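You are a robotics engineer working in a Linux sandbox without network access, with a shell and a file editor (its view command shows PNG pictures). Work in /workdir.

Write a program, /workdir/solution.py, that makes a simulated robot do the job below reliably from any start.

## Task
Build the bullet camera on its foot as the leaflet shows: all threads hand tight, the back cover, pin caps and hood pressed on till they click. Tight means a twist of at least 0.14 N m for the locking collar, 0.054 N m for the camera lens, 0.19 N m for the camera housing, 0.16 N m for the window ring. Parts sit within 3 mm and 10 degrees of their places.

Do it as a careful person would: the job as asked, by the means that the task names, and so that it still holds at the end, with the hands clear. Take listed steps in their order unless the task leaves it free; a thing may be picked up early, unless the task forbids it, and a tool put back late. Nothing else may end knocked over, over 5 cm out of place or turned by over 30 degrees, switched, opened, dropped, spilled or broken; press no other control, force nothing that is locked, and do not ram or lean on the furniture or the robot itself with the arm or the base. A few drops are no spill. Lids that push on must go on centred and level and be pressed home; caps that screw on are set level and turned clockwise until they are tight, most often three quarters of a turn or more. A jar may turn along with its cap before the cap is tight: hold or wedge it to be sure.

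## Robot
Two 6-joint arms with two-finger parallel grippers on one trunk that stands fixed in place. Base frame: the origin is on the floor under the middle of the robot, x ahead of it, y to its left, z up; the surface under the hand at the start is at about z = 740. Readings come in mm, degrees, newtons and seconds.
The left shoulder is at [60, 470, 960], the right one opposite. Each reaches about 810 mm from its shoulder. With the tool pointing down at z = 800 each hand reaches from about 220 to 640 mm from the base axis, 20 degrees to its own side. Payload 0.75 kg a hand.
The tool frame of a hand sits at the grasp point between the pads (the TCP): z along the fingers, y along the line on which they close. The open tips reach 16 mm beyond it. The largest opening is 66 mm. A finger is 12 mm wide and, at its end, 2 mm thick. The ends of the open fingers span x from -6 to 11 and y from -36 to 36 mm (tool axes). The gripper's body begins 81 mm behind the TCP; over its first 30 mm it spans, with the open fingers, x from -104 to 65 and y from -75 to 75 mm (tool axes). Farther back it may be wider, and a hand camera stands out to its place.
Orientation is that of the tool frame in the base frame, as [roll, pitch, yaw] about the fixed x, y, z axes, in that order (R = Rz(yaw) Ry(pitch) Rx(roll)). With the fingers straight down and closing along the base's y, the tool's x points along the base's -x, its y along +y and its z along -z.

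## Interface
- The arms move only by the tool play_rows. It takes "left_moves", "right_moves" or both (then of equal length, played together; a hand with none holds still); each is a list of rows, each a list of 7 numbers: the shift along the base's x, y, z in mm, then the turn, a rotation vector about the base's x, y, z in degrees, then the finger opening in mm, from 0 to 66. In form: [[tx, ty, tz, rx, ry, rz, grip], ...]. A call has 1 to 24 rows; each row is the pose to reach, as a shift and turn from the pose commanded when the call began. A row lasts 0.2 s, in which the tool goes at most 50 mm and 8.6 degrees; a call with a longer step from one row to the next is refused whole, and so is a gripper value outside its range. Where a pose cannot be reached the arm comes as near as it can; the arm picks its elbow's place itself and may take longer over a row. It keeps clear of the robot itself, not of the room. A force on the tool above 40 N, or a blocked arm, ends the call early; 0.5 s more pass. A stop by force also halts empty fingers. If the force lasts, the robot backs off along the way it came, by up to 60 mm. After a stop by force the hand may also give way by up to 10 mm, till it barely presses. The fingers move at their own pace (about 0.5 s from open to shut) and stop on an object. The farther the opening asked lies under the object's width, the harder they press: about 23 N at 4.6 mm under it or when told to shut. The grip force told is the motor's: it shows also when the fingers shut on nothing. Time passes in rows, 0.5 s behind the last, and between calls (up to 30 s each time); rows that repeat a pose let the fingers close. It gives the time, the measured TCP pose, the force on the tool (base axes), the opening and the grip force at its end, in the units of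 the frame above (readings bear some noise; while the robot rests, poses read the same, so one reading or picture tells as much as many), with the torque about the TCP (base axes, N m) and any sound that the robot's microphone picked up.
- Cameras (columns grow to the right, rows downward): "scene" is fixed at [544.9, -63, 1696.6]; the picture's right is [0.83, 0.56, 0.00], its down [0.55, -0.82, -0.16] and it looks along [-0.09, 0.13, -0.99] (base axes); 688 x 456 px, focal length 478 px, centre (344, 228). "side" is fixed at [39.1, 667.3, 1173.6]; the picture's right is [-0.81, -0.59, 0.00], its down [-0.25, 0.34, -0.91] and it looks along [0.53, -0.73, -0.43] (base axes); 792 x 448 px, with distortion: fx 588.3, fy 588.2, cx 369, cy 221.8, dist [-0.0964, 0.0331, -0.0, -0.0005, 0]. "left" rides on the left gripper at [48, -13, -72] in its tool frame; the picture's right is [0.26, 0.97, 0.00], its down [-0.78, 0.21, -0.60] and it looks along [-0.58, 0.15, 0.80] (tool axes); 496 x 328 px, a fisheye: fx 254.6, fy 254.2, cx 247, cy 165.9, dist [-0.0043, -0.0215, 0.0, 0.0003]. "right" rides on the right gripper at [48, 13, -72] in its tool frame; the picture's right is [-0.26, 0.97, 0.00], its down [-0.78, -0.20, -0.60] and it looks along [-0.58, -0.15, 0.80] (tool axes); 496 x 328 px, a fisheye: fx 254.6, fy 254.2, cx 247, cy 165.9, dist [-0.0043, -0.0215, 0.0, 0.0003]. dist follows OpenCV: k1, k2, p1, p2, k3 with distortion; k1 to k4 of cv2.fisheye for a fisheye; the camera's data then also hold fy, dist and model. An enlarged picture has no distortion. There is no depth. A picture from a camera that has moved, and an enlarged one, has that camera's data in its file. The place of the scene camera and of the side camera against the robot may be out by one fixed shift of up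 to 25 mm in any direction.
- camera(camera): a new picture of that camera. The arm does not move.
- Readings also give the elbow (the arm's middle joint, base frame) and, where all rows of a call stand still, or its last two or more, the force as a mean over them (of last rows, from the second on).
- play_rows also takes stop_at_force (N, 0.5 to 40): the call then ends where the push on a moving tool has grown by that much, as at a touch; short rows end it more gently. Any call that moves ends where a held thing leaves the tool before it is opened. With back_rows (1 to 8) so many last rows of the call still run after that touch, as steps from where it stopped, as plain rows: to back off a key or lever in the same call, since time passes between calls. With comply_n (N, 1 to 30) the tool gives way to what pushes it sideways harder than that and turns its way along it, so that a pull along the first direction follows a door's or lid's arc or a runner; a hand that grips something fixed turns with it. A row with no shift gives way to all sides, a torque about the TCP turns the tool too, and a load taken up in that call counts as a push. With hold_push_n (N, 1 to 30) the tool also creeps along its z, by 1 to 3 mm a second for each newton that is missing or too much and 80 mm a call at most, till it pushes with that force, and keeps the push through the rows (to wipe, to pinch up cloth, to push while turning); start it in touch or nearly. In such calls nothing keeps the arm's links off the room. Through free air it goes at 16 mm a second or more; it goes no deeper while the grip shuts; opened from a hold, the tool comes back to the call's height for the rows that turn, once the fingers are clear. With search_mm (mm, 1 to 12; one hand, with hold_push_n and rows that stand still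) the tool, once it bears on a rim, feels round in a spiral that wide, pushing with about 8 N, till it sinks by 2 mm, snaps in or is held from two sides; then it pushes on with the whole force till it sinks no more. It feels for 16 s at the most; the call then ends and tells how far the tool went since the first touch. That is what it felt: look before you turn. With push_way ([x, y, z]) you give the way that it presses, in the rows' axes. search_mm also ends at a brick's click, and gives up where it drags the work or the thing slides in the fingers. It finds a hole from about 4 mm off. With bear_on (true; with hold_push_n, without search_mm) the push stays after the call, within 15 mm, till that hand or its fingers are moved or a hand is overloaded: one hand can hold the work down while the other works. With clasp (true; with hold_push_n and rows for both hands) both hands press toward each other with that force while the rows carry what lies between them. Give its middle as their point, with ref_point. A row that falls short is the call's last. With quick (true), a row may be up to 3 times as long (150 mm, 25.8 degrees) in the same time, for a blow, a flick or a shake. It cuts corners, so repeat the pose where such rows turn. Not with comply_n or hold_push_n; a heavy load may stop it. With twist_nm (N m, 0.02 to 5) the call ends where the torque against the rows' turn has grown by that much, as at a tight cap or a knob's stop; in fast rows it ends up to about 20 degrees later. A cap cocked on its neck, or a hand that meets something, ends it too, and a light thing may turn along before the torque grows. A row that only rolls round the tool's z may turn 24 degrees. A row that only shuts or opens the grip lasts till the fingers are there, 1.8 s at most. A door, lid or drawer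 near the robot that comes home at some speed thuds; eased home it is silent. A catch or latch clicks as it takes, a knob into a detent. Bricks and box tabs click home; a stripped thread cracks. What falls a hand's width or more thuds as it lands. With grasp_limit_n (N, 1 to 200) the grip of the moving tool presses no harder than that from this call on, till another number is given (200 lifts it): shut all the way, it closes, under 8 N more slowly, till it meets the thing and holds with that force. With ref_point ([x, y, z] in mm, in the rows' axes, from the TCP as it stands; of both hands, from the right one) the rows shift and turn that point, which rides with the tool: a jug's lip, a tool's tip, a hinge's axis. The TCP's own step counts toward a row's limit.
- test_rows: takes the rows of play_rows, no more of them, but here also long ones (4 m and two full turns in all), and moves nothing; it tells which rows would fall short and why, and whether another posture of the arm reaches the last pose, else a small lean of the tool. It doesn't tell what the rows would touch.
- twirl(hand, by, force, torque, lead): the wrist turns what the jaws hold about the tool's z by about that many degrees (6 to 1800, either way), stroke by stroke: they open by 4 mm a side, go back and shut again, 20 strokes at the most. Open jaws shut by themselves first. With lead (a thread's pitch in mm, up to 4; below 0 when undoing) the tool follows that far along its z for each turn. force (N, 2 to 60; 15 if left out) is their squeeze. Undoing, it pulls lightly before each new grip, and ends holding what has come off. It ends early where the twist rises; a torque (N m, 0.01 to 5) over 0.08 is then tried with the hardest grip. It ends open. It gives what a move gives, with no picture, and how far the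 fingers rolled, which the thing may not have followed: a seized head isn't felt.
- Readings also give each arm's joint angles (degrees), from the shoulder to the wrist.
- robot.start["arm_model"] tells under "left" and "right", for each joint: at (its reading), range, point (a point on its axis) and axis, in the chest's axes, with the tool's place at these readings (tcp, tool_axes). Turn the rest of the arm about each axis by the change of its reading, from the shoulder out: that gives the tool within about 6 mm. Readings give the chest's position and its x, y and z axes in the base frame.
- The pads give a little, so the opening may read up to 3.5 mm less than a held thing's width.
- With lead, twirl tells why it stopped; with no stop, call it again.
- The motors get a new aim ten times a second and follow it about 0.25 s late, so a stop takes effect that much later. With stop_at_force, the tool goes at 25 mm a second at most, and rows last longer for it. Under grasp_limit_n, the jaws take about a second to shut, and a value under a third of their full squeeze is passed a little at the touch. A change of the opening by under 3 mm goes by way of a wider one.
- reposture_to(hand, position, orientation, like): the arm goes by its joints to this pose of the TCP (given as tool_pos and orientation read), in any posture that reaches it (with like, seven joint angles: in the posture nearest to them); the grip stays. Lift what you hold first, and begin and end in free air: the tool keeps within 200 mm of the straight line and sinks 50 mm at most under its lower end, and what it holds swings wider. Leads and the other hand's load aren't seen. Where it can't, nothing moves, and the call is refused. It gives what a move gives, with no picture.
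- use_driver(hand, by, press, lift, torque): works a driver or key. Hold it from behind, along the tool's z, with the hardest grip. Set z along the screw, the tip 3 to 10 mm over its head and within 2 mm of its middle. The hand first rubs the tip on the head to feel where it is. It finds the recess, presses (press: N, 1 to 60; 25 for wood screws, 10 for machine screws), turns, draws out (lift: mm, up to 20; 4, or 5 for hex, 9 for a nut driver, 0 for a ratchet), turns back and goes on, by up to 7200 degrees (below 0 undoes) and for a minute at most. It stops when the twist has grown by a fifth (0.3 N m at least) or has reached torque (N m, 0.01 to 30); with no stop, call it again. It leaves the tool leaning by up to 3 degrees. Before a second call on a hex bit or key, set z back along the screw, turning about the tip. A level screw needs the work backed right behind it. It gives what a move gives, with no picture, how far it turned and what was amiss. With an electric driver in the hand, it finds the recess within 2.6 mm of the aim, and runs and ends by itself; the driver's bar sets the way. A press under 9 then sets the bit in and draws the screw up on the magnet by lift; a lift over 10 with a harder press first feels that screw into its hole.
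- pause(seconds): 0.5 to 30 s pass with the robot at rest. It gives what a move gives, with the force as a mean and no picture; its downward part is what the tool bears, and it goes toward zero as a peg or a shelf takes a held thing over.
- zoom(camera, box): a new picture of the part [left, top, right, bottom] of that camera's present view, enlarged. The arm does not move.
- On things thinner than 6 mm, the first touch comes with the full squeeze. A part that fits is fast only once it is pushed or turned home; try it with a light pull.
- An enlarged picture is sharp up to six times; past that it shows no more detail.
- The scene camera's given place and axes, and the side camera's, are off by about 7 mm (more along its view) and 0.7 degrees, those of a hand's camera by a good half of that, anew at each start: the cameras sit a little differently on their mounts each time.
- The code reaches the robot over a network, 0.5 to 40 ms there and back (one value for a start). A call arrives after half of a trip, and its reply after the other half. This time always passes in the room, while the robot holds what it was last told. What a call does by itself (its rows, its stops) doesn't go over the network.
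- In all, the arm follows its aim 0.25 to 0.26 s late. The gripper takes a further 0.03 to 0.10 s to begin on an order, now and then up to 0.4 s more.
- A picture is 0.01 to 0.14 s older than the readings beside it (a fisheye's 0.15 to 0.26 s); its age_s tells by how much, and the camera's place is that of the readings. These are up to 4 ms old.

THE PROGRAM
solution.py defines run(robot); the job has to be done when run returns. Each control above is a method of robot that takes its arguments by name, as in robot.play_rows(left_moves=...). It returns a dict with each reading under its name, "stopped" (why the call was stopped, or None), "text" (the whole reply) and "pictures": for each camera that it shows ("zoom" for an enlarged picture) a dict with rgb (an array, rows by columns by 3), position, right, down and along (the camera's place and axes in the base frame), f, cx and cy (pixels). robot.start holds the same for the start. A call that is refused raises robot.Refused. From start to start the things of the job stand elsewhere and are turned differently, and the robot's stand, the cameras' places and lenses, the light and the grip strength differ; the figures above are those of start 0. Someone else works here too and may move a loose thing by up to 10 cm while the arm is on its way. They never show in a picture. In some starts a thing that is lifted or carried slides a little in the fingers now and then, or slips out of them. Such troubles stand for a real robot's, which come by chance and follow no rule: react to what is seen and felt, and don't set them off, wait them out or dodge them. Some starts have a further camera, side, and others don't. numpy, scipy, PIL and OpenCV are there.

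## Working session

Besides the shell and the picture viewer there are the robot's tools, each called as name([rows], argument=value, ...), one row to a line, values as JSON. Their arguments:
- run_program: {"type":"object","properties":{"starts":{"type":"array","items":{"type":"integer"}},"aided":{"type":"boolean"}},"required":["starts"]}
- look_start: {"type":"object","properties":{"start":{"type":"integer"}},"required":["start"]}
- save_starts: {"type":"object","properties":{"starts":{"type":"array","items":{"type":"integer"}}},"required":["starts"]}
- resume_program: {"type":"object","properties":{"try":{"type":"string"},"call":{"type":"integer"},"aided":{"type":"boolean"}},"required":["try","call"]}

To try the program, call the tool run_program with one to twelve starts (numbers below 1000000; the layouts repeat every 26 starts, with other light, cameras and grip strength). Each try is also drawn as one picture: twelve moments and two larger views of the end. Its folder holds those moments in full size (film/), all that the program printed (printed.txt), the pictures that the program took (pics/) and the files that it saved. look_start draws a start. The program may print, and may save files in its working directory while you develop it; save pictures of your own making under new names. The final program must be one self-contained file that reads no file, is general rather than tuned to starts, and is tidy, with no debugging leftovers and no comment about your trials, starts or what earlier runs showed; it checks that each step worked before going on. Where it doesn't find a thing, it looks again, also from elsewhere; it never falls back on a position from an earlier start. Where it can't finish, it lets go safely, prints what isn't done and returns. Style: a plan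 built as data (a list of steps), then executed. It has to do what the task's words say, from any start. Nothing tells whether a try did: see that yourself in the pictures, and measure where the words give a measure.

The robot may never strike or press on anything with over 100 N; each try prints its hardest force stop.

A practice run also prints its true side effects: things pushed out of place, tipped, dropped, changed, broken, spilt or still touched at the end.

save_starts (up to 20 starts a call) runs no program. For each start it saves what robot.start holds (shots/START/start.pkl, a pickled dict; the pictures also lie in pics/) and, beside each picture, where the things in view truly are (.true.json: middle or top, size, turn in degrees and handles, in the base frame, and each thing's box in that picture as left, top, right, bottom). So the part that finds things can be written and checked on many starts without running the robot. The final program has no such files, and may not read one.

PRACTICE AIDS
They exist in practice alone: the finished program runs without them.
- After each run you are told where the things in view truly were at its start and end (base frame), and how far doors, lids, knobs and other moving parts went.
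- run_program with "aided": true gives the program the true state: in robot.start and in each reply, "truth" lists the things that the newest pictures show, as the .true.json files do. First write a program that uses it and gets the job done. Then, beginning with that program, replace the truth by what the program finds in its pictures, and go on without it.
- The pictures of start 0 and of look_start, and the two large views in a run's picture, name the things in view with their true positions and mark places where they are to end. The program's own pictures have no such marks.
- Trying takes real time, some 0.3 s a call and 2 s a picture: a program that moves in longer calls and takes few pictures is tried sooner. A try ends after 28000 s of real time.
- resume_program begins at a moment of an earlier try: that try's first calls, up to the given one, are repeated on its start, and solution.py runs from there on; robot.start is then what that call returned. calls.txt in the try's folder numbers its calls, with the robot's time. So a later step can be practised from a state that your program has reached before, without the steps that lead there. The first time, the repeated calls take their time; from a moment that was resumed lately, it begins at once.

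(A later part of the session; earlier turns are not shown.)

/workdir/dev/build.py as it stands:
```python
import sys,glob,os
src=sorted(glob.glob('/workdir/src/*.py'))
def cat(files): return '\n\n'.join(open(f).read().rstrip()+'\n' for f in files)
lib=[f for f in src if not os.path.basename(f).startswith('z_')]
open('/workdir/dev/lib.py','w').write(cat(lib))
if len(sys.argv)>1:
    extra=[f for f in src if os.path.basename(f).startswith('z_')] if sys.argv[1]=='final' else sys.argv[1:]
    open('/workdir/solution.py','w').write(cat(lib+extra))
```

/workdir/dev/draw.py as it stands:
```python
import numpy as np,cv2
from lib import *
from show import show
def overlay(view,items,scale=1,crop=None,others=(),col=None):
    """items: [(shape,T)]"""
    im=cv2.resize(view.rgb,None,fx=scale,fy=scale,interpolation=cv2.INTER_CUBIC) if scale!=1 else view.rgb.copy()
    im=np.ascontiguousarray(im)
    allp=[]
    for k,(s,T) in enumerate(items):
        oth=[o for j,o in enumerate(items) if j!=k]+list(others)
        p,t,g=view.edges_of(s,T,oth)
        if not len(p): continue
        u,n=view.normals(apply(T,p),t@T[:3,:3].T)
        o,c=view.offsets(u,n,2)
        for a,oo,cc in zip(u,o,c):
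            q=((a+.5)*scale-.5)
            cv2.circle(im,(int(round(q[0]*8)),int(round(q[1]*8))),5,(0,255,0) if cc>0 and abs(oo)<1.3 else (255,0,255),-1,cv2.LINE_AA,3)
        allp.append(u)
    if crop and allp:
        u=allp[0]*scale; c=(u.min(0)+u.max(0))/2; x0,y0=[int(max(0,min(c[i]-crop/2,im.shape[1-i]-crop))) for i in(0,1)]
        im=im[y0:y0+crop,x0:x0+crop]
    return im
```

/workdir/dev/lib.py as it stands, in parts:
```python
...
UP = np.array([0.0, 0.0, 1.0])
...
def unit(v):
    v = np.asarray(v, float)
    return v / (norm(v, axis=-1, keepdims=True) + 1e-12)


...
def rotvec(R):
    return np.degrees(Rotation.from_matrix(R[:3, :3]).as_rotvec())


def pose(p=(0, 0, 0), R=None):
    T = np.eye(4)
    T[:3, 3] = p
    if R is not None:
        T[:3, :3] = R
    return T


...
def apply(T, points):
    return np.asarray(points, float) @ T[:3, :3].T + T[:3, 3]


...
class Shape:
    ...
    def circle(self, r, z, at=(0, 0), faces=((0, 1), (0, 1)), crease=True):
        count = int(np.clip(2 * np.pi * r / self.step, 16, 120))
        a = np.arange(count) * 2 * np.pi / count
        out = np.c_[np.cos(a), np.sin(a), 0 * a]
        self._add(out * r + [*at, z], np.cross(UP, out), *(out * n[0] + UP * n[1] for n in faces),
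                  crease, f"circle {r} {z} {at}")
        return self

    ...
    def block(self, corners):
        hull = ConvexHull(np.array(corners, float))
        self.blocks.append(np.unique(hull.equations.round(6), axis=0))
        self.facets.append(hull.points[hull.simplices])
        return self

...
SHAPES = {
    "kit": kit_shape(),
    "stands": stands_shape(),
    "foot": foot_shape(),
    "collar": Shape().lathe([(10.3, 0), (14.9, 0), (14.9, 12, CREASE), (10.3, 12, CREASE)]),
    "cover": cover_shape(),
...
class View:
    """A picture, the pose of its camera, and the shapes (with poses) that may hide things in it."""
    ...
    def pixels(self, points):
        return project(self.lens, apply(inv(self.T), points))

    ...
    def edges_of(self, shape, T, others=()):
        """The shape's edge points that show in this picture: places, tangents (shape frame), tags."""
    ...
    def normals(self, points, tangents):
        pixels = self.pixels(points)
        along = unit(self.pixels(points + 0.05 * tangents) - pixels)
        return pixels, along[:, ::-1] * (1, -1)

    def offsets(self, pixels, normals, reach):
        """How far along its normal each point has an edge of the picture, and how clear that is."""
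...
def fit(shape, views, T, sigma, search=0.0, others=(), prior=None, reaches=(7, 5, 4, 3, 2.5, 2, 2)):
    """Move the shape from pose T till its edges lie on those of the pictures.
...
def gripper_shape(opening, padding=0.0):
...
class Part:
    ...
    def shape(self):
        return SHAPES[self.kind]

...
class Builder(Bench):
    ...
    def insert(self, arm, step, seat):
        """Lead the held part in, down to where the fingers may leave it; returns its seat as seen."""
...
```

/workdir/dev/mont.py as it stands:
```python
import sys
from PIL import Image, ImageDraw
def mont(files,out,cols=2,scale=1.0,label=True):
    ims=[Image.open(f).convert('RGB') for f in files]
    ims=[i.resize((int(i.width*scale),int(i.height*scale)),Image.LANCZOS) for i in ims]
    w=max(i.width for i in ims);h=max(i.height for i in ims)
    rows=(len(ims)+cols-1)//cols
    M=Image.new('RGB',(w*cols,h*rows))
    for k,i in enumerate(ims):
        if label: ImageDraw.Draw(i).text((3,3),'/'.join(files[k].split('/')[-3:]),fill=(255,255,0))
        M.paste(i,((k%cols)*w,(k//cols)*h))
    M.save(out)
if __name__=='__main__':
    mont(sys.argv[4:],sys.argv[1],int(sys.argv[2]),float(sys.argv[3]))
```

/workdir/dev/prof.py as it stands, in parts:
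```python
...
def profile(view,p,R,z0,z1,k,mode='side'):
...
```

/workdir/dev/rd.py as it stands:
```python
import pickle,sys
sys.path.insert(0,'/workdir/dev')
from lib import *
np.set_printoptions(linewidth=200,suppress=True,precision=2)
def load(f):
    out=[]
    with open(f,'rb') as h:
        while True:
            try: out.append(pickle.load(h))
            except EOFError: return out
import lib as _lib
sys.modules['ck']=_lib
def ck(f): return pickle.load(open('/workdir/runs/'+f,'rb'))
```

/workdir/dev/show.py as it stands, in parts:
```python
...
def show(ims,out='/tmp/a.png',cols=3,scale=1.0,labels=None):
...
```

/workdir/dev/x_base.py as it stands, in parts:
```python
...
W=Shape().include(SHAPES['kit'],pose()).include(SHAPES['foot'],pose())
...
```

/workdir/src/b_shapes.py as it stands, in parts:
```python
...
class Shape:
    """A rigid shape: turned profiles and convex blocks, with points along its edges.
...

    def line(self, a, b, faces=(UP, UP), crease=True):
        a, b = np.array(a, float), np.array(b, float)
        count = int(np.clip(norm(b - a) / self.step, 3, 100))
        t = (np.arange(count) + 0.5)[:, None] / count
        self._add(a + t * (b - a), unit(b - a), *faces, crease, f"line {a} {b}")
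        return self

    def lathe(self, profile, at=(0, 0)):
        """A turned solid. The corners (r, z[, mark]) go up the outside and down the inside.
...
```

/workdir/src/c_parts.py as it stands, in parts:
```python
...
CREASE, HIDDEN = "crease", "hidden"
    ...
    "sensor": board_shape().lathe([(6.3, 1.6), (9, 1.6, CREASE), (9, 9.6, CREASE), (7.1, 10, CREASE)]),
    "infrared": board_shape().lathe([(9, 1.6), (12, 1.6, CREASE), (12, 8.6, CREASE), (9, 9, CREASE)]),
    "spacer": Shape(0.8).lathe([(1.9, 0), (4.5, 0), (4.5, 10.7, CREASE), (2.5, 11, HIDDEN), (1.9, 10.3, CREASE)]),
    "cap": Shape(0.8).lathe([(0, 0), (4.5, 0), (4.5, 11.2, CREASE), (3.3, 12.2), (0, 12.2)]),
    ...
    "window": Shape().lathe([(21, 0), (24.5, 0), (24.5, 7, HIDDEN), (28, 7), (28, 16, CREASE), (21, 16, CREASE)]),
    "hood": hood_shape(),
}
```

```bash
cd /workdir; cat runs/028_start21/log.txt | sed 's/  */ /g' | cut -c1-150; cat > dev/prof2.py <<'E'
import sys; sys.path.insert(0,"/workdir/dev")
from rd import *
def views(run):
    out={}
    for n,name,lens,T,q,w,scr,parts in load(f'/workdir/runs/{run}/views.pkl'):
        v=View(dict(lens,rgb=cv2.imdecode(lens['rgb'],1)),T,[(gripper_shape(round(w),0.8),S) for S in scr]); v.q=q; v.parts=parts; v.width=w; out[n]=v
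    return out
def over(v,items,size=640,gamma=.6,dots=True,crop=None):
    rgb=(255*(v.rgb/255.)**gamma).astype(np.uint8); x0=y0=0; n=rgb.shape[0]
    if crop:
        u=v.pixels(apply(items[0][1],items[0][0].edges[:,:3])); c=(u.min(0)+u.max(0))/2; n=int(min(n,(u.max(0)-u.min(0)).max()*crop)); x0,y0=np.clip(c-n/2,0,rgb.shape[0]-n).astype(int); rgb=rgb[y0:y0+n,x0:x0+n]
    k=size/n; im=np.ascontiguousarray(cv2.resize(rgb,None,fx=k,fy=k,interpolation=cv2.INTER_CUBIC))
    for j,(s,T) in enumerate(items if dots else []):
        p,t,g=v.edges_of(s,T,[o for i,o in enumerate(items) if i!=j])
        if not len(p): continue
        u,nn=v.normals(apply(T,p),t@T[:3,:3].T); o,c=v.offsets(u,nn,2)
        for q,oo,cc in zip((u-(x0,y0)+.5)*k-.5,o,c): cv2.circle(im,(int(round(q[0]*8)),int(round(q[1]*8))),9,(0,255,0) if cc>0 and abs(oo)<1.3 else (255,0,255),-1,cv2.LINE_AA,3)
    return im
E
cat dev/show.py; python dev/mont.py /tmp/a.png 4 0.75 runs/028_start21/v0*.jpg
```

```text
seal 20 1.07 left
seen v1 seal 0.90/214 [ 0.35 -0.97 0.19 -0.15 -0.22 0. ] at [ 45.3 230. 8.2] tilt 0.3 TRUE 45 231 8.0 y0 t0
seal 65 0.05 left
seen v2 seal 0.90/210 [-0.19 1.72 -0.02 0.26 0.79 -0. ] at [ 45.2 231.7 8.2] tilt 0.6 TRUE 45 231 8.0 y0 t0
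power 20 1.13 left
seen v3 power 0.88/179 [-0.07 1.39 0.87 -0.2 -0.17 0.06] at [-45.1 236.4 8.9] tilt 0.3 TRUE -45 235 8.0 y0 t0
power 65 0.0 left
seen v4 power 0.94/218 [-0.28 -0.72 -0.14 0.59 -0.01 0.09] at [-45.4 235.7 8.7] tilt 0.4 TRUE -45 235 8.0 y0 t0
sensor 20 1.15 left
seen v5 sensor 0.92/189 [ 0.05 1.64 0.49 -0.28 -0.14 0.1 ] at [-135. 236.6 8.5] tilt 0.3 TRUE -135 235 8.0 y0 t0
sensor 65 0.0 left
seen v6 sensor 0.91/228 [-0.07 -1.11 -0.57 0.22 -0.25 -0.11] at [-135. 235.5 7.9] tilt 0.4 TRUE -135 235 8.0 y0 t0
infrared 20 0.95 right
seen v7 infrared 0.86/226 [ 0.36 0.48 0.64 0.02 -0.36 -0.09] at [-134.6 155.5 8.1] tilt 0.4 TRUE -135 155 7.5 y0 t0
infrared 65 0.0 left
seen v8 infrared 0.93/254 [-0.61 -0.26 -0.34 -0.14 0.04 0.05] at [-135.2 155.2 7.8] tilt 0.3 TRUE -135 155 7.5 y0 t0
spacer 20 0.91 left
seen v9 spacer 0.82/84 [-0.29 -0.68 0.44 0.1 0.02 -0. ] at [-110.3 -153.7 -0.1] tilt 0.1 TRUE -110 -153 -0.5 y158 t0
spacer 65 0.0 right
seen v10 spacer 0.59/92 [-0.37 0.72 1.44 -0.07 0.14 -0. ] at [-110.7 -153. 1.4] tilt 0.2 TRUE -110 -153 -0.5 y158 t0
cover 20 0.81 left
seen v11 cover 0.87/358 [-0.5 1.27 0.99 -0.08 -0.26 0.13] at [91.5 53.3 1. ] tilt 0.3 TRUE 92 52 0.0 y57 t0
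cover 65 inf left
lens 20 1.17 right
seen v12 lens 0.38/106 [ 0.6 1.2 0.9 -0.14 -0.19 -0. ] at [ 40.6 -293.8 0.9] tilt 0.2 TRUE 40 -295 0.0 y116 t0
lens 65 0.02 right
seen v13 lens 0.76/92 [-1.92 -1.87 0.81 -0.17 0.19 0. ] at [ 38.7 -295.7 1.7] tilt 0.3 TRUE 40 -295 0.0 y116 t0
cap 20 1.0 left
seen v14 cap 0.78/72 [-0.57 -0.58 -0.45 0.02 -0.26 0. ] at [-201.6 -160.6 -0.5] tilt 0.3 TRUE -201 -160 0.0 y-58 t0
cap 65 0.0 right
seen v15 cap 0.99/76 [ 0.79 1.55 -0.69 0.13 -0.13 0. ] at [-200.8 -159. -1.1] tilt 0.4 TRUE -201 -160 0.0 y-58 t0
housing 20 1.2 right
seen v16 housing 0.80/222 [-1.87 1.28 0.57 0.26 0.32 -0. ] at [ -68.9 -289.7 0.6] tilt 0.4 TRUE -67 -291 0.0 y-66 t0
housing 65 0.0 right
seen v17 housing 0.89/270 [ 0.5 -1.43 0.64 -0.35 -0.53 0. ] at [ -68.4 -291.2 1.2] tilt 0.2 TRUE -67 -291 0.0 y-66 t0
window 20 1.26 left
seen v18 window 0.51/313 [-1.06 -0.2 -0.87 -0.51 -0.12 -0. ] at [-154.1 -245.2 -0.9] tilt 0.5 TRUE -153 -245 0.0 y11 t0
window 65 0.0 right
seen v19 window 0.64/297 [0.21 0.45 0.7 0.11 0.26 0. ] at [-153.8 -244.7 -0.2] tilt 0.4 TRUE -153 -245 0.0 y11 t0
hood 20 1.12 right
seen v20 hood 0.68/325 [-0.55 -0.37 1.33 -0.41 -0.64 -1.77] at [ 34.4 -235.4 0.8] tilt 0.8 TRUE 35 -235 -0.5 y0 t0
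hood 65 0.29 right
seen v21 hood 0.73/374 [-0.22 -0.07 1.76 0.74 -0.45 0.18] at [ 34.2 -235.4 2.6] tilt 1.1 TRUE 35 -235 -0.5 y0 t0
import numpy as np
from PIL import Image,ImageDraw
def show(ims,out='/tmp/a.png',cols=3,scale=1.0,labels=None):
    ims=[Image.fromarray(np.ascontiguousarray(i)) for i in ims]
    ims=[i.resize((int(i.width*scale),int(i.height*scale)),Image.LANCZOS) for i in ims]
    w=max(i.width for i in ims);h=max(i.height for i in ims)
    M=Image.new('RGB',(w*cols,h*((len(ims)+cols-1)//cols)))
    for k,i in enumerate(ims):
        ImageDraw.Draw(i).text((3,3),str(labels[k] if labels else k),fill=(255,255,0))
        M.paste(i,((k%cols)*w,(k//cols)*h))
    M.save(out)
```

View /tmp/a.png

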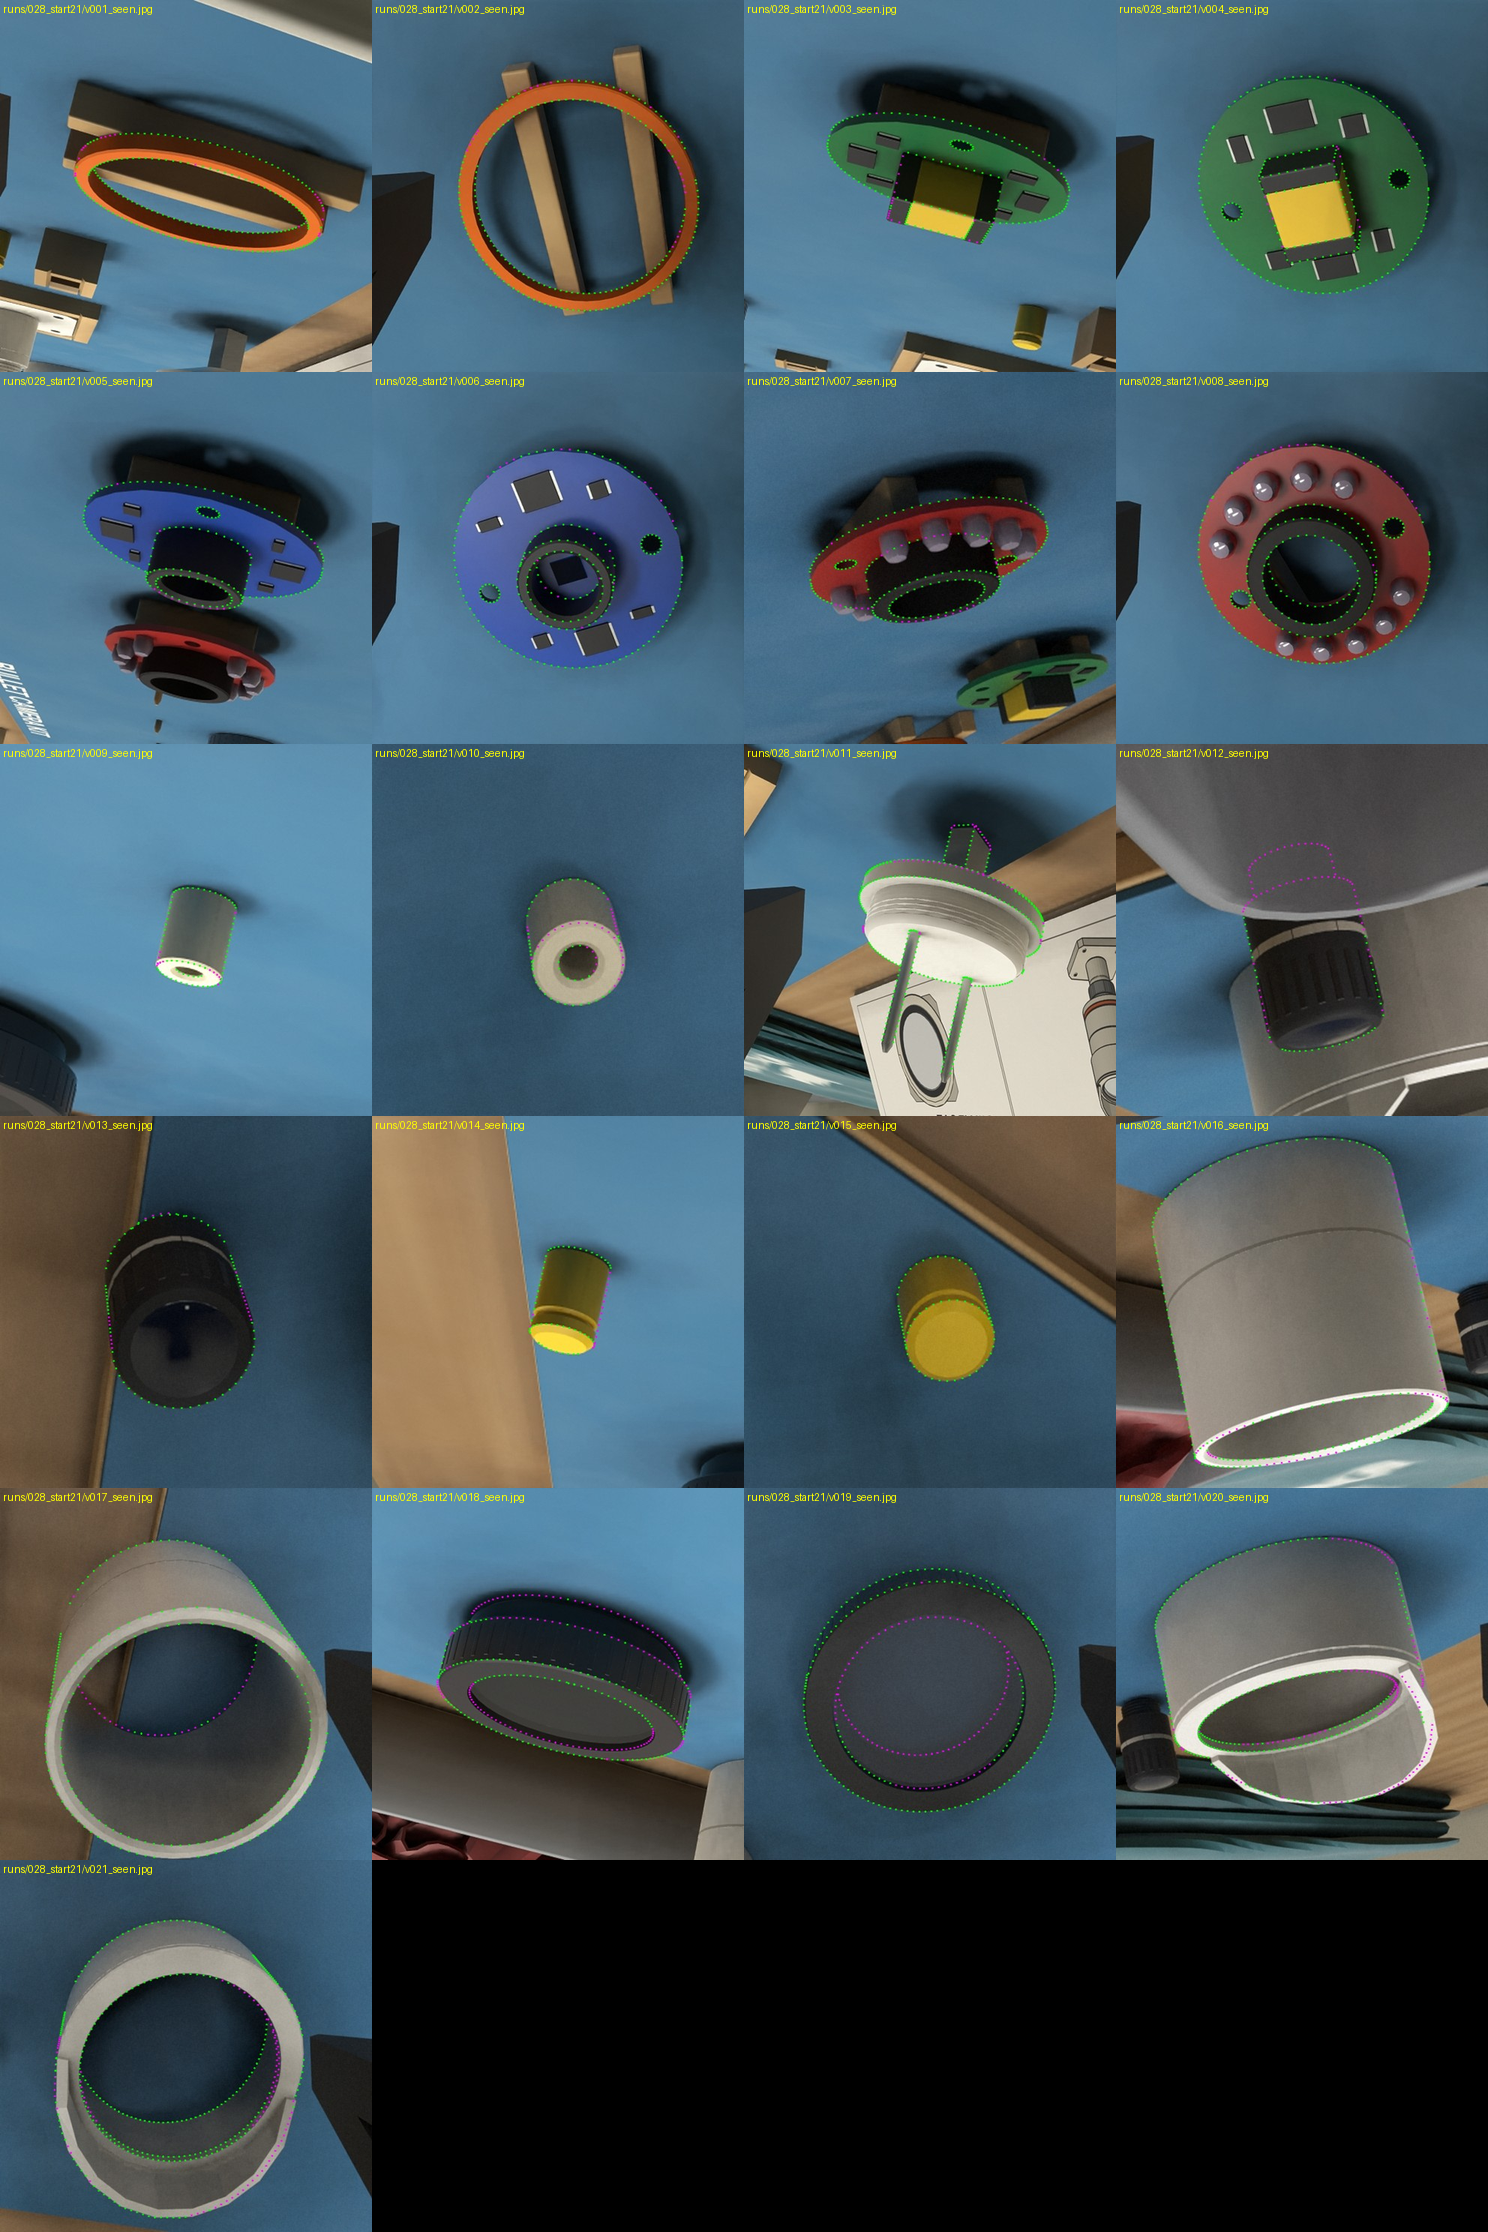

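```bash
cd /workdir; python - <<'E'
import sys; sys.path.insert(0,"/workdir/dev")
from prof2 import *
from prof import profile
from show import show
V=views('028_start21'); W=views('027_start21')
def prof(v,kind,p,R,z0,z1,k):
    f=fit(SHAPES[kind],[v],pose(p),(3,3,.05,.01,.01,.01),4); print(kind,f.T[:3,3],f.share)
    return profile(v,f.T[:3,3],R,z0,z1,k)
ims=[prof(V[9],'spacer',(-110.3,-153.7,0),8,-2,14,30),prof(V[14],'cap',(-201.6,-160.6,0),8,-2,14,30),
profile(V[11],np.array([91.5,53.3,1]),12,-4,20,20),prof(V[20],'lens',(40,-295,0),15,-2,28,16),prof(V[18],'window',(-154,-245,0),30,-15,25,8),prof(V[16],'housing',(-68,-290,0),32,0,64,7.5)]
show(ims,cols=3)
E
```

```text
spacer [-110.31 -153.56    0.  ] 0.8333333333333334
cap [-201.64 -159.43   -0.02] 0.7361111111111112
lens [  40.92 -297.3     0.01] 0.625
window [-154.84 -242.38    0.01] 0.5512820512820513
housing [ -68.03 -290.39    0.06] 0.6591928251121076
```

View /tmp/a.png

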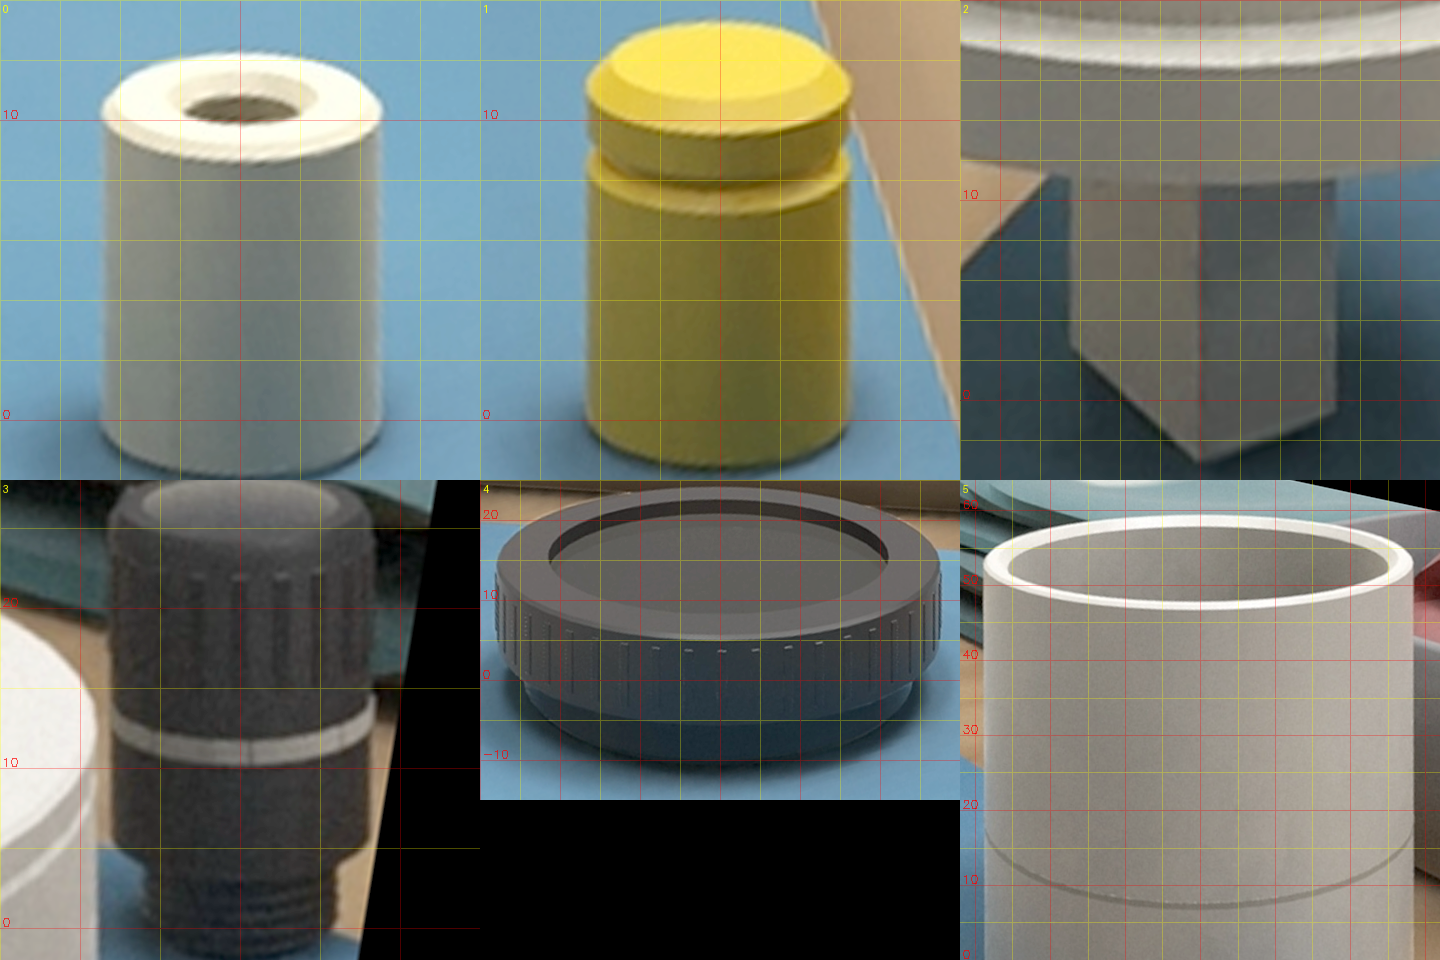

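```bash
cd /workdir; python - <<'E'
import re
s=open('src/c_parts.py').read()
a=s.index('    "spacer": Shape'); b=s.index('    "hood": hood_shape')
s=s[:a]+'''    "spacer": Shape(0.8).lathe([(1.9, 0), (4.55, 0), (4.55, 10.6, CREASE), (2.6, 10.9, HIDDEN), (1.9, 10.2, CREASE)]),
    "cap": Shape(0.8).lathe([(0, 0), (4.45, 0), (4.45, 11.1, CREASE), (3.6, 12), (0, 12)]).ring(4.45, 8.5),
    "lens": Shape(1).lathe([(0, 0), (5.9, 0), (5.9, 6, HIDDEN), (8, 6), (8, 25), (7, 26), (0, 26)]).ring(8.1, 13.2, 14.4),
    "housing": Shape(2).lathe([(25, 0), (28, 0), (28, 53.4, CREASE), (27.4, 54), (26, 54, HIDDEN), (25, 53, CREASE)]),
    "window": Shape().lathe([(0, 0), (24.5, 0), (24.5, 7, HIDDEN), (28, 7), (28, 15.5, CREASE), (27.5, 16),
                             (21, 16, CREASE), (21, 14, CREASE), (0, 14)]),
'''+s[b:]
s=s.replace('''[(9, 1.6), (12, 1.6, CREASE), (12, 8.6, CREASE), (9, 9, CREASE)]''','''[(9, 1.6), (12, 1.6, CREASE), (12, 8.6, CREASE), (9, 8.6, CREASE)]''')
open('src/c_parts.py','w').write(s)
s=open('src/b_shapes.py').read()
s=s.replace('''    def line(self''','''    def ring(self, r, *heights):
        """Lines that run round a wall."""
        for z in heights:
            self.circle(r, z, faces=((1, 0), (1, 0)))
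        return self

    def line(self''',1)
open('src/b_shapes.py','w').write(s)
E
python dev/build.py; cat > /tmp/t1.py <<'E'
import sys; sys.path.insert(0,"/workdir/dev")
from prof2 import *
from show import show
V=views('028_start21'); W=views('027_start21'); ims=[]
def go(v,kind,p,crop=1.15):
    f=fit(SHAPES[kind],[v],pose(p),(3,3,2,.5,.5,.01 if kind!='hood' else 3),4); print(kind,f.T[:3,3],round(f.share,2),rotvec(f.T))
    ims.append(over(v,[(SHAPES[kind],f.T)],490,crop=crop))
go(V[10],'spacer',(-110.3,-153.7,0));go(V[20],'lens',(40,-295,0));go(W[82],'lens',(.5,-.9,84.5))
go(V[18],'window',(-154,-245,0));go(V[19],'window',(-154,-245,0));go(V[17],'housing',(-68,-290,0))
go(V[20],'hood',(34,-235,0));go(V[21],'hood',(34,-235,0));go(V[14],'cap',(-201,-160,0))
show(ims,cols=3)
E
python /tmp/t1.py; grep -h -A3 "seen.*spacer" runs/027_start21/log.txt | grep closed
```

```text
spacer [-111.24 -153.39    3.19] 0.98 [ 0.57 -0.93 -0.  ]
lens [  38.2  -294.5     1.55] 0.87 [-0.36 -0.37  0.  ]
lens [ 0.5  -0.83 84.32] 0.78 [ 0.22 -0.49  0.  ]
window [-154.01 -245.43   -0.59] 0.63 [-0.29 -0.1  -0.  ]
window [-153.9  -244.75    0.37] 0.59 [-0.14  0.1  -0.  ]
housing [ -68.4  -291.18    1.23] 0.76 [-0.17 -0.11  0.  ]
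hood [  34.08 -234.99    1.04] 0.68 [-0.31 -0.65 -1.49]
hood [  34.05 -235.39    2.97] 0.77 [ 0.39 -0.72  1.27]
cap [-201.51 -159.54   -0.02] 0.91 [ 0.23 -0.22  0.  ]
closed 7.6
closed 7.6
closed 7.8
closed 7.6
```

View /tmp/a.png

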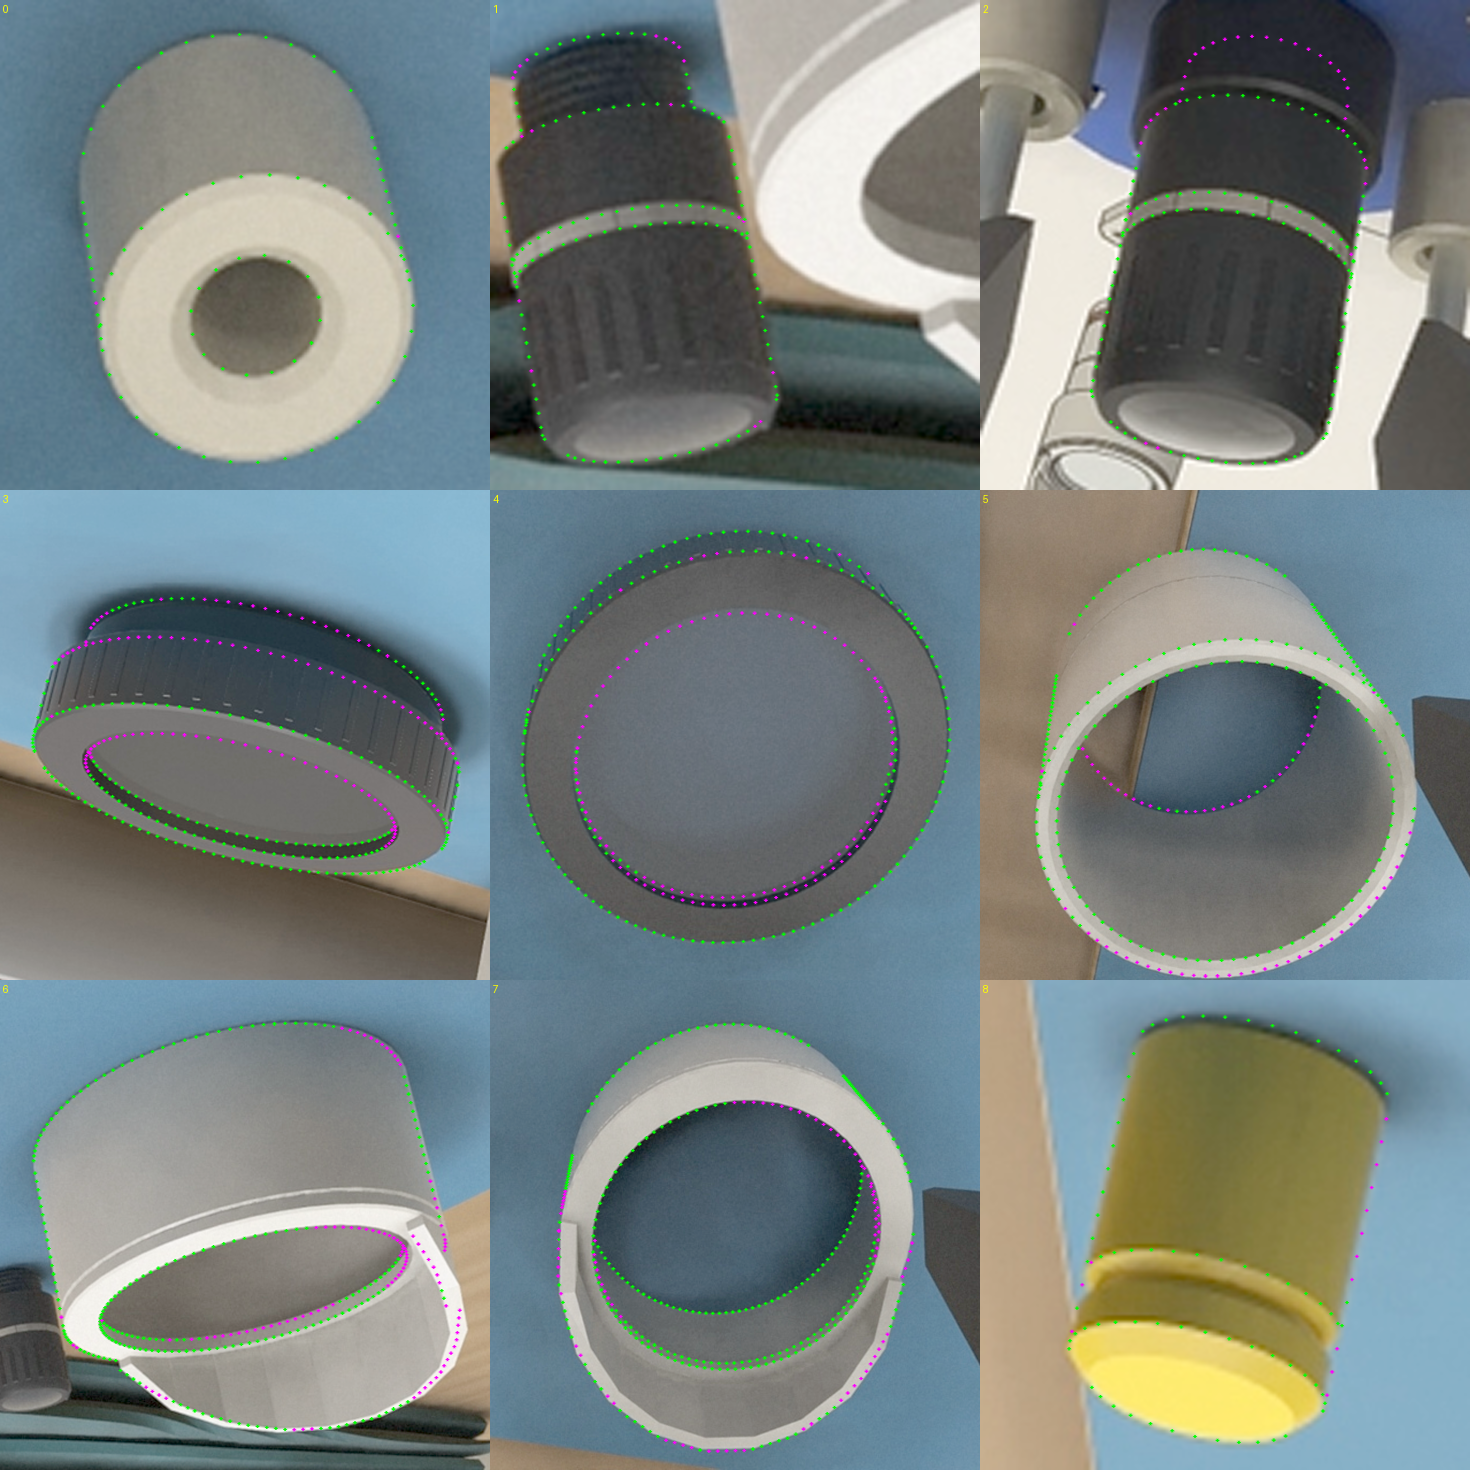

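```bash
cd /workdir; cat > /tmp/t2.py <<'E'
import sys; sys.path.insert(0,"/workdir/dev")
from prof2 import *
from show import show
V=views('028_start21')
def hood(P):
    R,H,ri,span,r1,r0,*top=P
    s = Shape().lathe([(28.4, 0), (R, 0), (R, H), (ri, H, CREASE), (ri, H-2.2), (28.4, H-2.2, HIDDEN)])
    arc = np.radians(np.linspace(-span, span, 9)); rim = np.c_[np.cos(arc), np.sin(arc), 0 * arc]; top=top+top[-2::-1]
    for i in range(8):
        s.block([r * rim[j] + UP * z for r in (r0+.1, r1-.1) for j in (i, i + 1) for z in (H, top[j]-.1)])
        out = unit(rim[i] + rim[i + 1])
        s.line(r1 * rim[i] + UP * top[i], r1 * rim[i + 1] + UP * top[i + 1], (out, UP), True)
        s.line(r0 * rim[i] + UP * top[i], r0 * rim[i + 1] + UP * top[i + 1], (-out, UP), True)
    return s
def score(s,Ts,reach):
    t=0
    for v,T in zip((V[20],V[21]),Ts):
        p,tt,g=v.edges_of(s,T); u,n=v.normals(apply(T,p),tt@T[:3,:3].T); o,c=v.offsets(u,n,reach); t+=(c*np.exp(-(o/reach*2)**2)).mean()
    return t
P=[31.2,28.5,25.2,80,31.2,29,33,40,44,46.5,47]; Ts=[pose((34.4,-235.3,.3))]*2
for reach,step in ((9,1),(6,.5),(4,.25),(3,.1)):
    Ts=[fit(hood(P),[v],T,(3,3,.7,.2,.2,.5),0,prior=pose((34.5,-235.3,.3))).T for v,T in zip((V[20],V[21]),Ts)]
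    for i in list(range(len(P)))*2:
        c=[P[:i]+[P[i]+d*step*(2 if i==3 else .5 if i<3 else 1)]+P[i+1:] for d in (0,-1,1,-2,2)]
        P=max(c,key=lambda P:score(hood(P),Ts,reach))
    print(np.array(P),[T[:3,3] for T in Ts])
show([over(v,[(hood(P),T)],600,crop=1.1) for v,T in zip((V[20],V[21]),Ts)],cols=2)
E
python /tmp/t2.py
```

```text
Traceback (most recent call last):
  File "/tmp/t2.py", line 25, in <module>
    P=max(c,key=lambda P:score(hood(P),Ts,reach))
  File "/tmp/t2.py", line 25, in <lambda>
    P=max(c,key=lambda P:score(hood(P),Ts,reach))
                               ~~~~^^^
  File "/tmp/t2.py", line 10, in hood
    s.block([r * rim[j] + UP * z for r in (r0+.1, r1-.1) for j in (i, i + 1) for z in (H, top[j]-.1)])
    ~~~~~~~^^^^^^^^^^^^^^^^^^^^^^^^^^^^^^^^^^^^^^^^^^^^^^^^^^^^^^^^^^^^^^^^^^^^^^^^^^^^^^^^^^^^^^^^^^^
  File "/workdir/dev/lib.py", line 160, in block
    hull = ConvexHull(np.array(corners, float))
  File "scipy/spatial/_qhull.pyx", line 2492, in scipy.spatial._qhull.ConvexHull.__init__
  File "scipy/spatial/_qhull.pyx", line 356, in scipy.spatial._qhull._Qhull.__init__
scipy.spatial._qhull.QhullError: QH6154 Qhull precision error: Initial simplex is flat (facet 2 is coplanar with the interior point)

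While executing:  | qhull i Qt
Options selected for Qhull 2020.2.r 2020/08/31:
  run-id 2051440075  incidence  Qtriangulate  _pre-merge  _zero-centrum
  _max-width 11  Error-roundoff 5.5e-14  _one-merge 3.9e-13
  _near-inside 1.9e-12  Visible-distance 1.1e-13  U-max-coplanar 1.1e-13
  Width-outside 2.2e-13  _wide-facet 6.6e-13  _maxoutside 4.4e-13

The input to qhull appears to be less than 3 dimensional, or a
computation has overflowed.

Qhull could not construct a clearly convex simplex from points:
- p7(v4):    13   -26    40
- p6(v3):    13   -26    28
- p2(v2):    13   -26    28
- p4(v1):     3   -29    28

The center point is coplanar with a facet, or a vertex is coplanar
with a neighboring facet.  The maximum round off error for
computing distances is 5.5e-14.  The center point, facets and distances
to the center point are as follows:

center point    10.67   -26.68    31.35

facet p6 p2 p4 distance= -2.9
facet p7 p2 p4 distance= 9.7e-17
facet p7 p6 p4 distance=    0
facet p7 p6 p2 distance= -2.6

These points either have a maximum or minimum x-coordinate, or
they maximize the determinant for k coordinates.  Trial points
are first selected from points that maximize a coordinate.

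The min and max coordinates for each dimension are:
  0:     3.042     13.21  difference= 10.17
  1:    -28.94  -2.225e-308  difference= 28.94
  2:      28.5      39.9  difference= 11.4

If the input should be full dimensional, you have several options that
may determine an initial simplex:
  - use 'QJ'  to joggle the input and make it full dimensional
  - use 'QbB' to scale the points to the unit cube
  - use 'QR0' to randomly rotate the input for different maximum points
  - use 'Qs'  to search all points for the initial simplex
  - use 'En'  to specify a maximum roundoff error less than 5.5e-14.
  - trace execution with 'T3' to see the determinant for each point.

If the input is lower dimensional:
  - use 'QJ' to joggle the input and make it full dimensional
  - use 'Qbk:0Bk:0' to delete coordinate k from the input.  You should
    pick the coordinate with the least range.  The hull will have the
    correct topology.
  - determine the flat containing the points, rotate the points
    into a coordinate plane, and delete the other coordinates.
  - add one or more points to make the input full dimensional.
```

View /tmp/a.png

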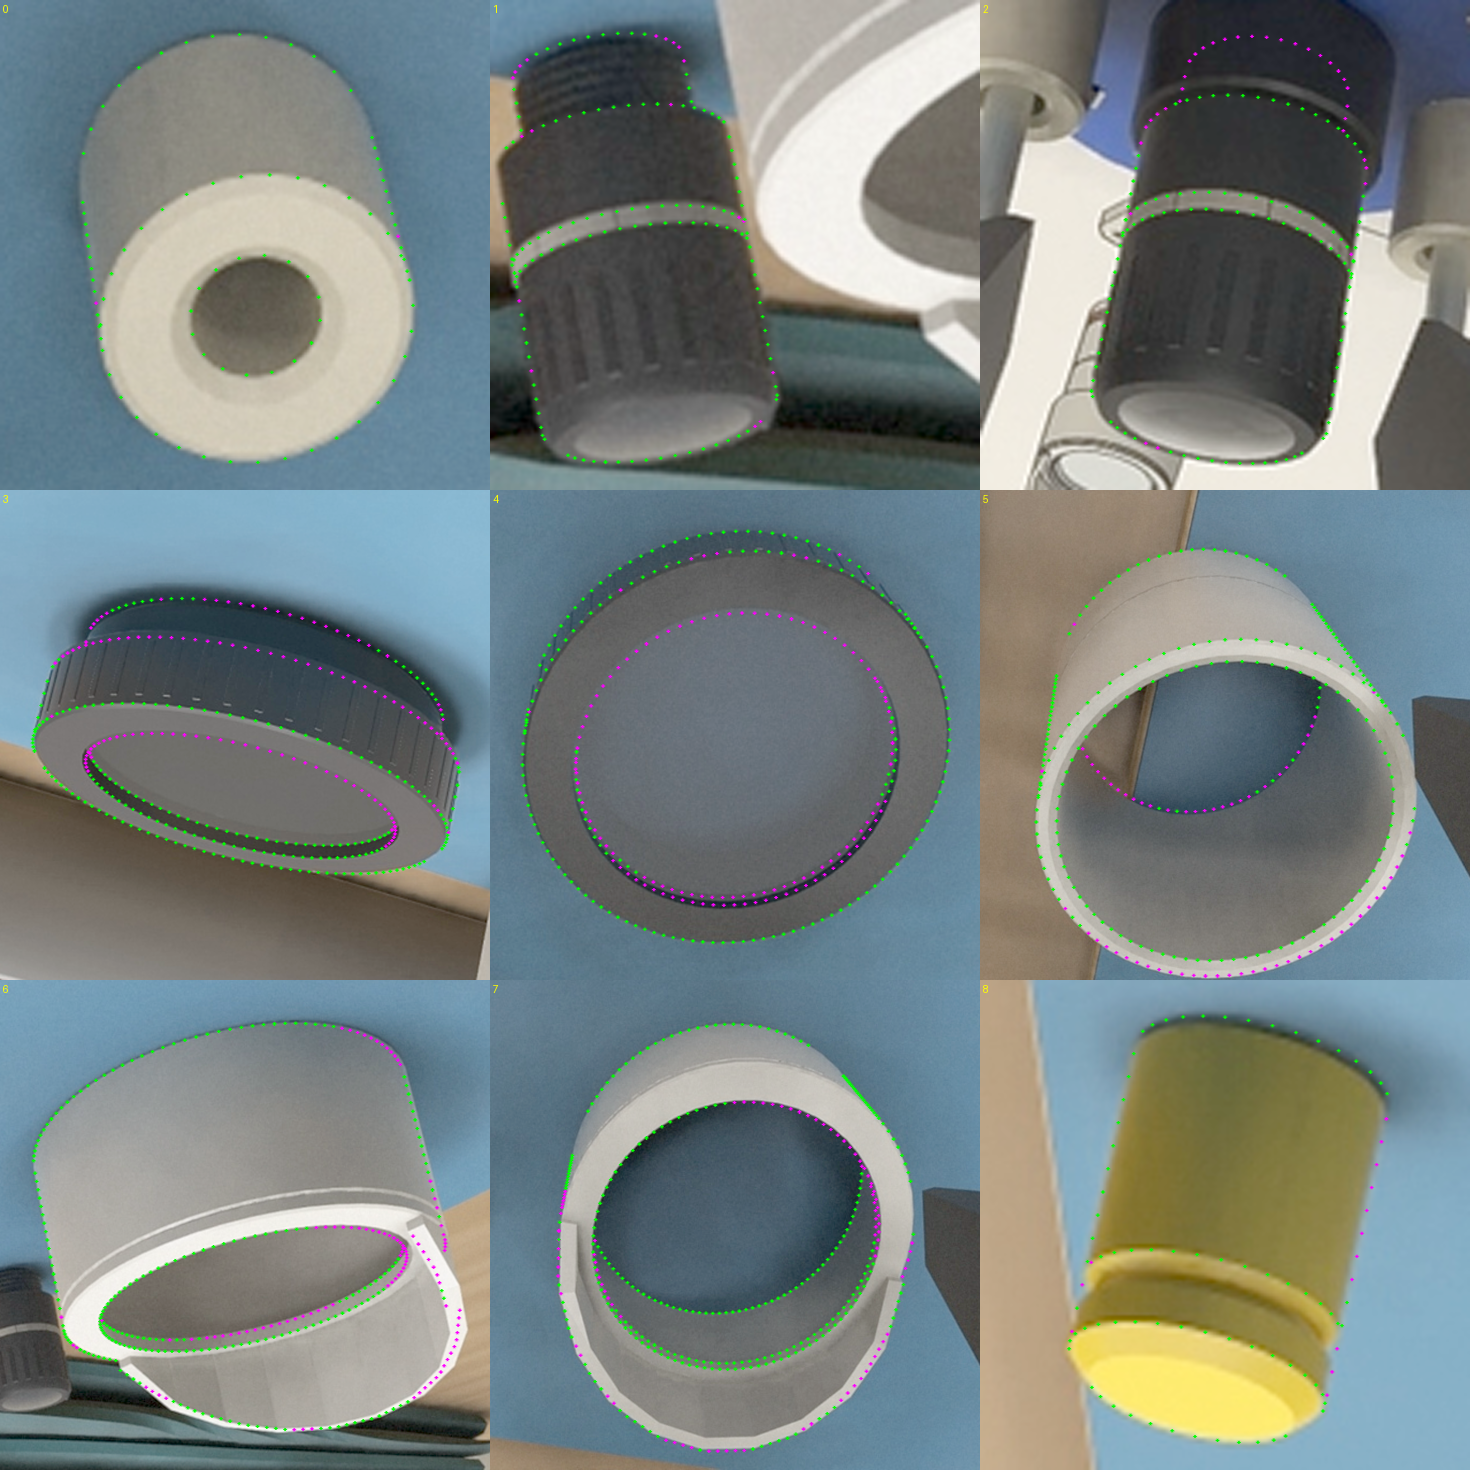

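```bash
cd /workdir; python - <<'E'
s=open('/tmp/t2.py').read()
s=s.replace("for r in (r0+.1, r1-.1)","for r in (r1-2, r1-.2)").replace("-span, span, 9)","-span, span, N+1)").replace("top=top+top[-2::-1]","top=top+top[N-10::-1]").replace("range(8)","range(N)")
a=s.index("P=[31.2"); body=s[a:s.index("show([")]
s=s[:a]+"ims=[]\nfor N in (8,9):\n"+''.join('    '+l+'\n' for l in body.splitlines())+"    print(N,score(hood(P),Ts,3)); ims+=[over(v,[(hood(P),T)],380,crop=1.1) for v,T in zip((V[20],V[21]),Ts)]\nshow(ims,cols=4)\n"
open('/tmp/t2.py','w').write(s)
E
python /tmp/t2.py 2>&1 | tail -12 | cut -c1-200
```

```text
[31.2 28.5 25.7 84.  31.2 29.  33.  40.  44.  46.5 48. ] [array([  34.2 , -234.82,    0.83]), array([  34.43, -235.15,    0.94])]
[31.2 28.5 25.7 84.  31.2 28.5 33.5 40.5 44.5 46.5 47.5] [array([  34.29, -234.83,    0.86]), array([  34.48, -235.09,    0.76])]
[31.2  28.5  25.7  83.   31.45 28.5  34.25 40.5  44.25 46.5  47.5 ] [array([  34.29, -234.78,    0.86]), array([  34.46, -235.12,    0.88])]
[31.25 28.5  25.65 82.2  31.45 28.6  34.55 40.5  44.35 46.6  47.3 ] [array([  34.29, -234.8 ,    0.87]), array([  34.47, -235.1 ,    0.81])]
8 1.256467850173787
[31.2 28.5 25.7 82.  31.2 31.  34.  40.  44.  46.5 47. ] [array([  34.53, -235.19,    0.63]), array([  34.41, -235.15,    0.77])]
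[31.2 28.5 25.7 83.  31.2 31.  34.  40.  43.5 46.  47.5] [array([  34.28, -234.79,    0.87]), array([  34.47, -235.11,    0.83])]
[31.2  28.5  25.7  83.5  31.2  31.25 33.5  39.75 43.5  46.   47.25] [array([  34.28, -234.8 ,    0.86]), array([  34.47, -235.11,    0.82])]
[31.25 28.5  25.65 83.3  31.3  31.25 33.4  39.75 43.5  46.   47.25] [array([  34.28, -234.79,    0.87]), array([  34.47, -235.11,    0.82])]
9 1.232693460330427
```

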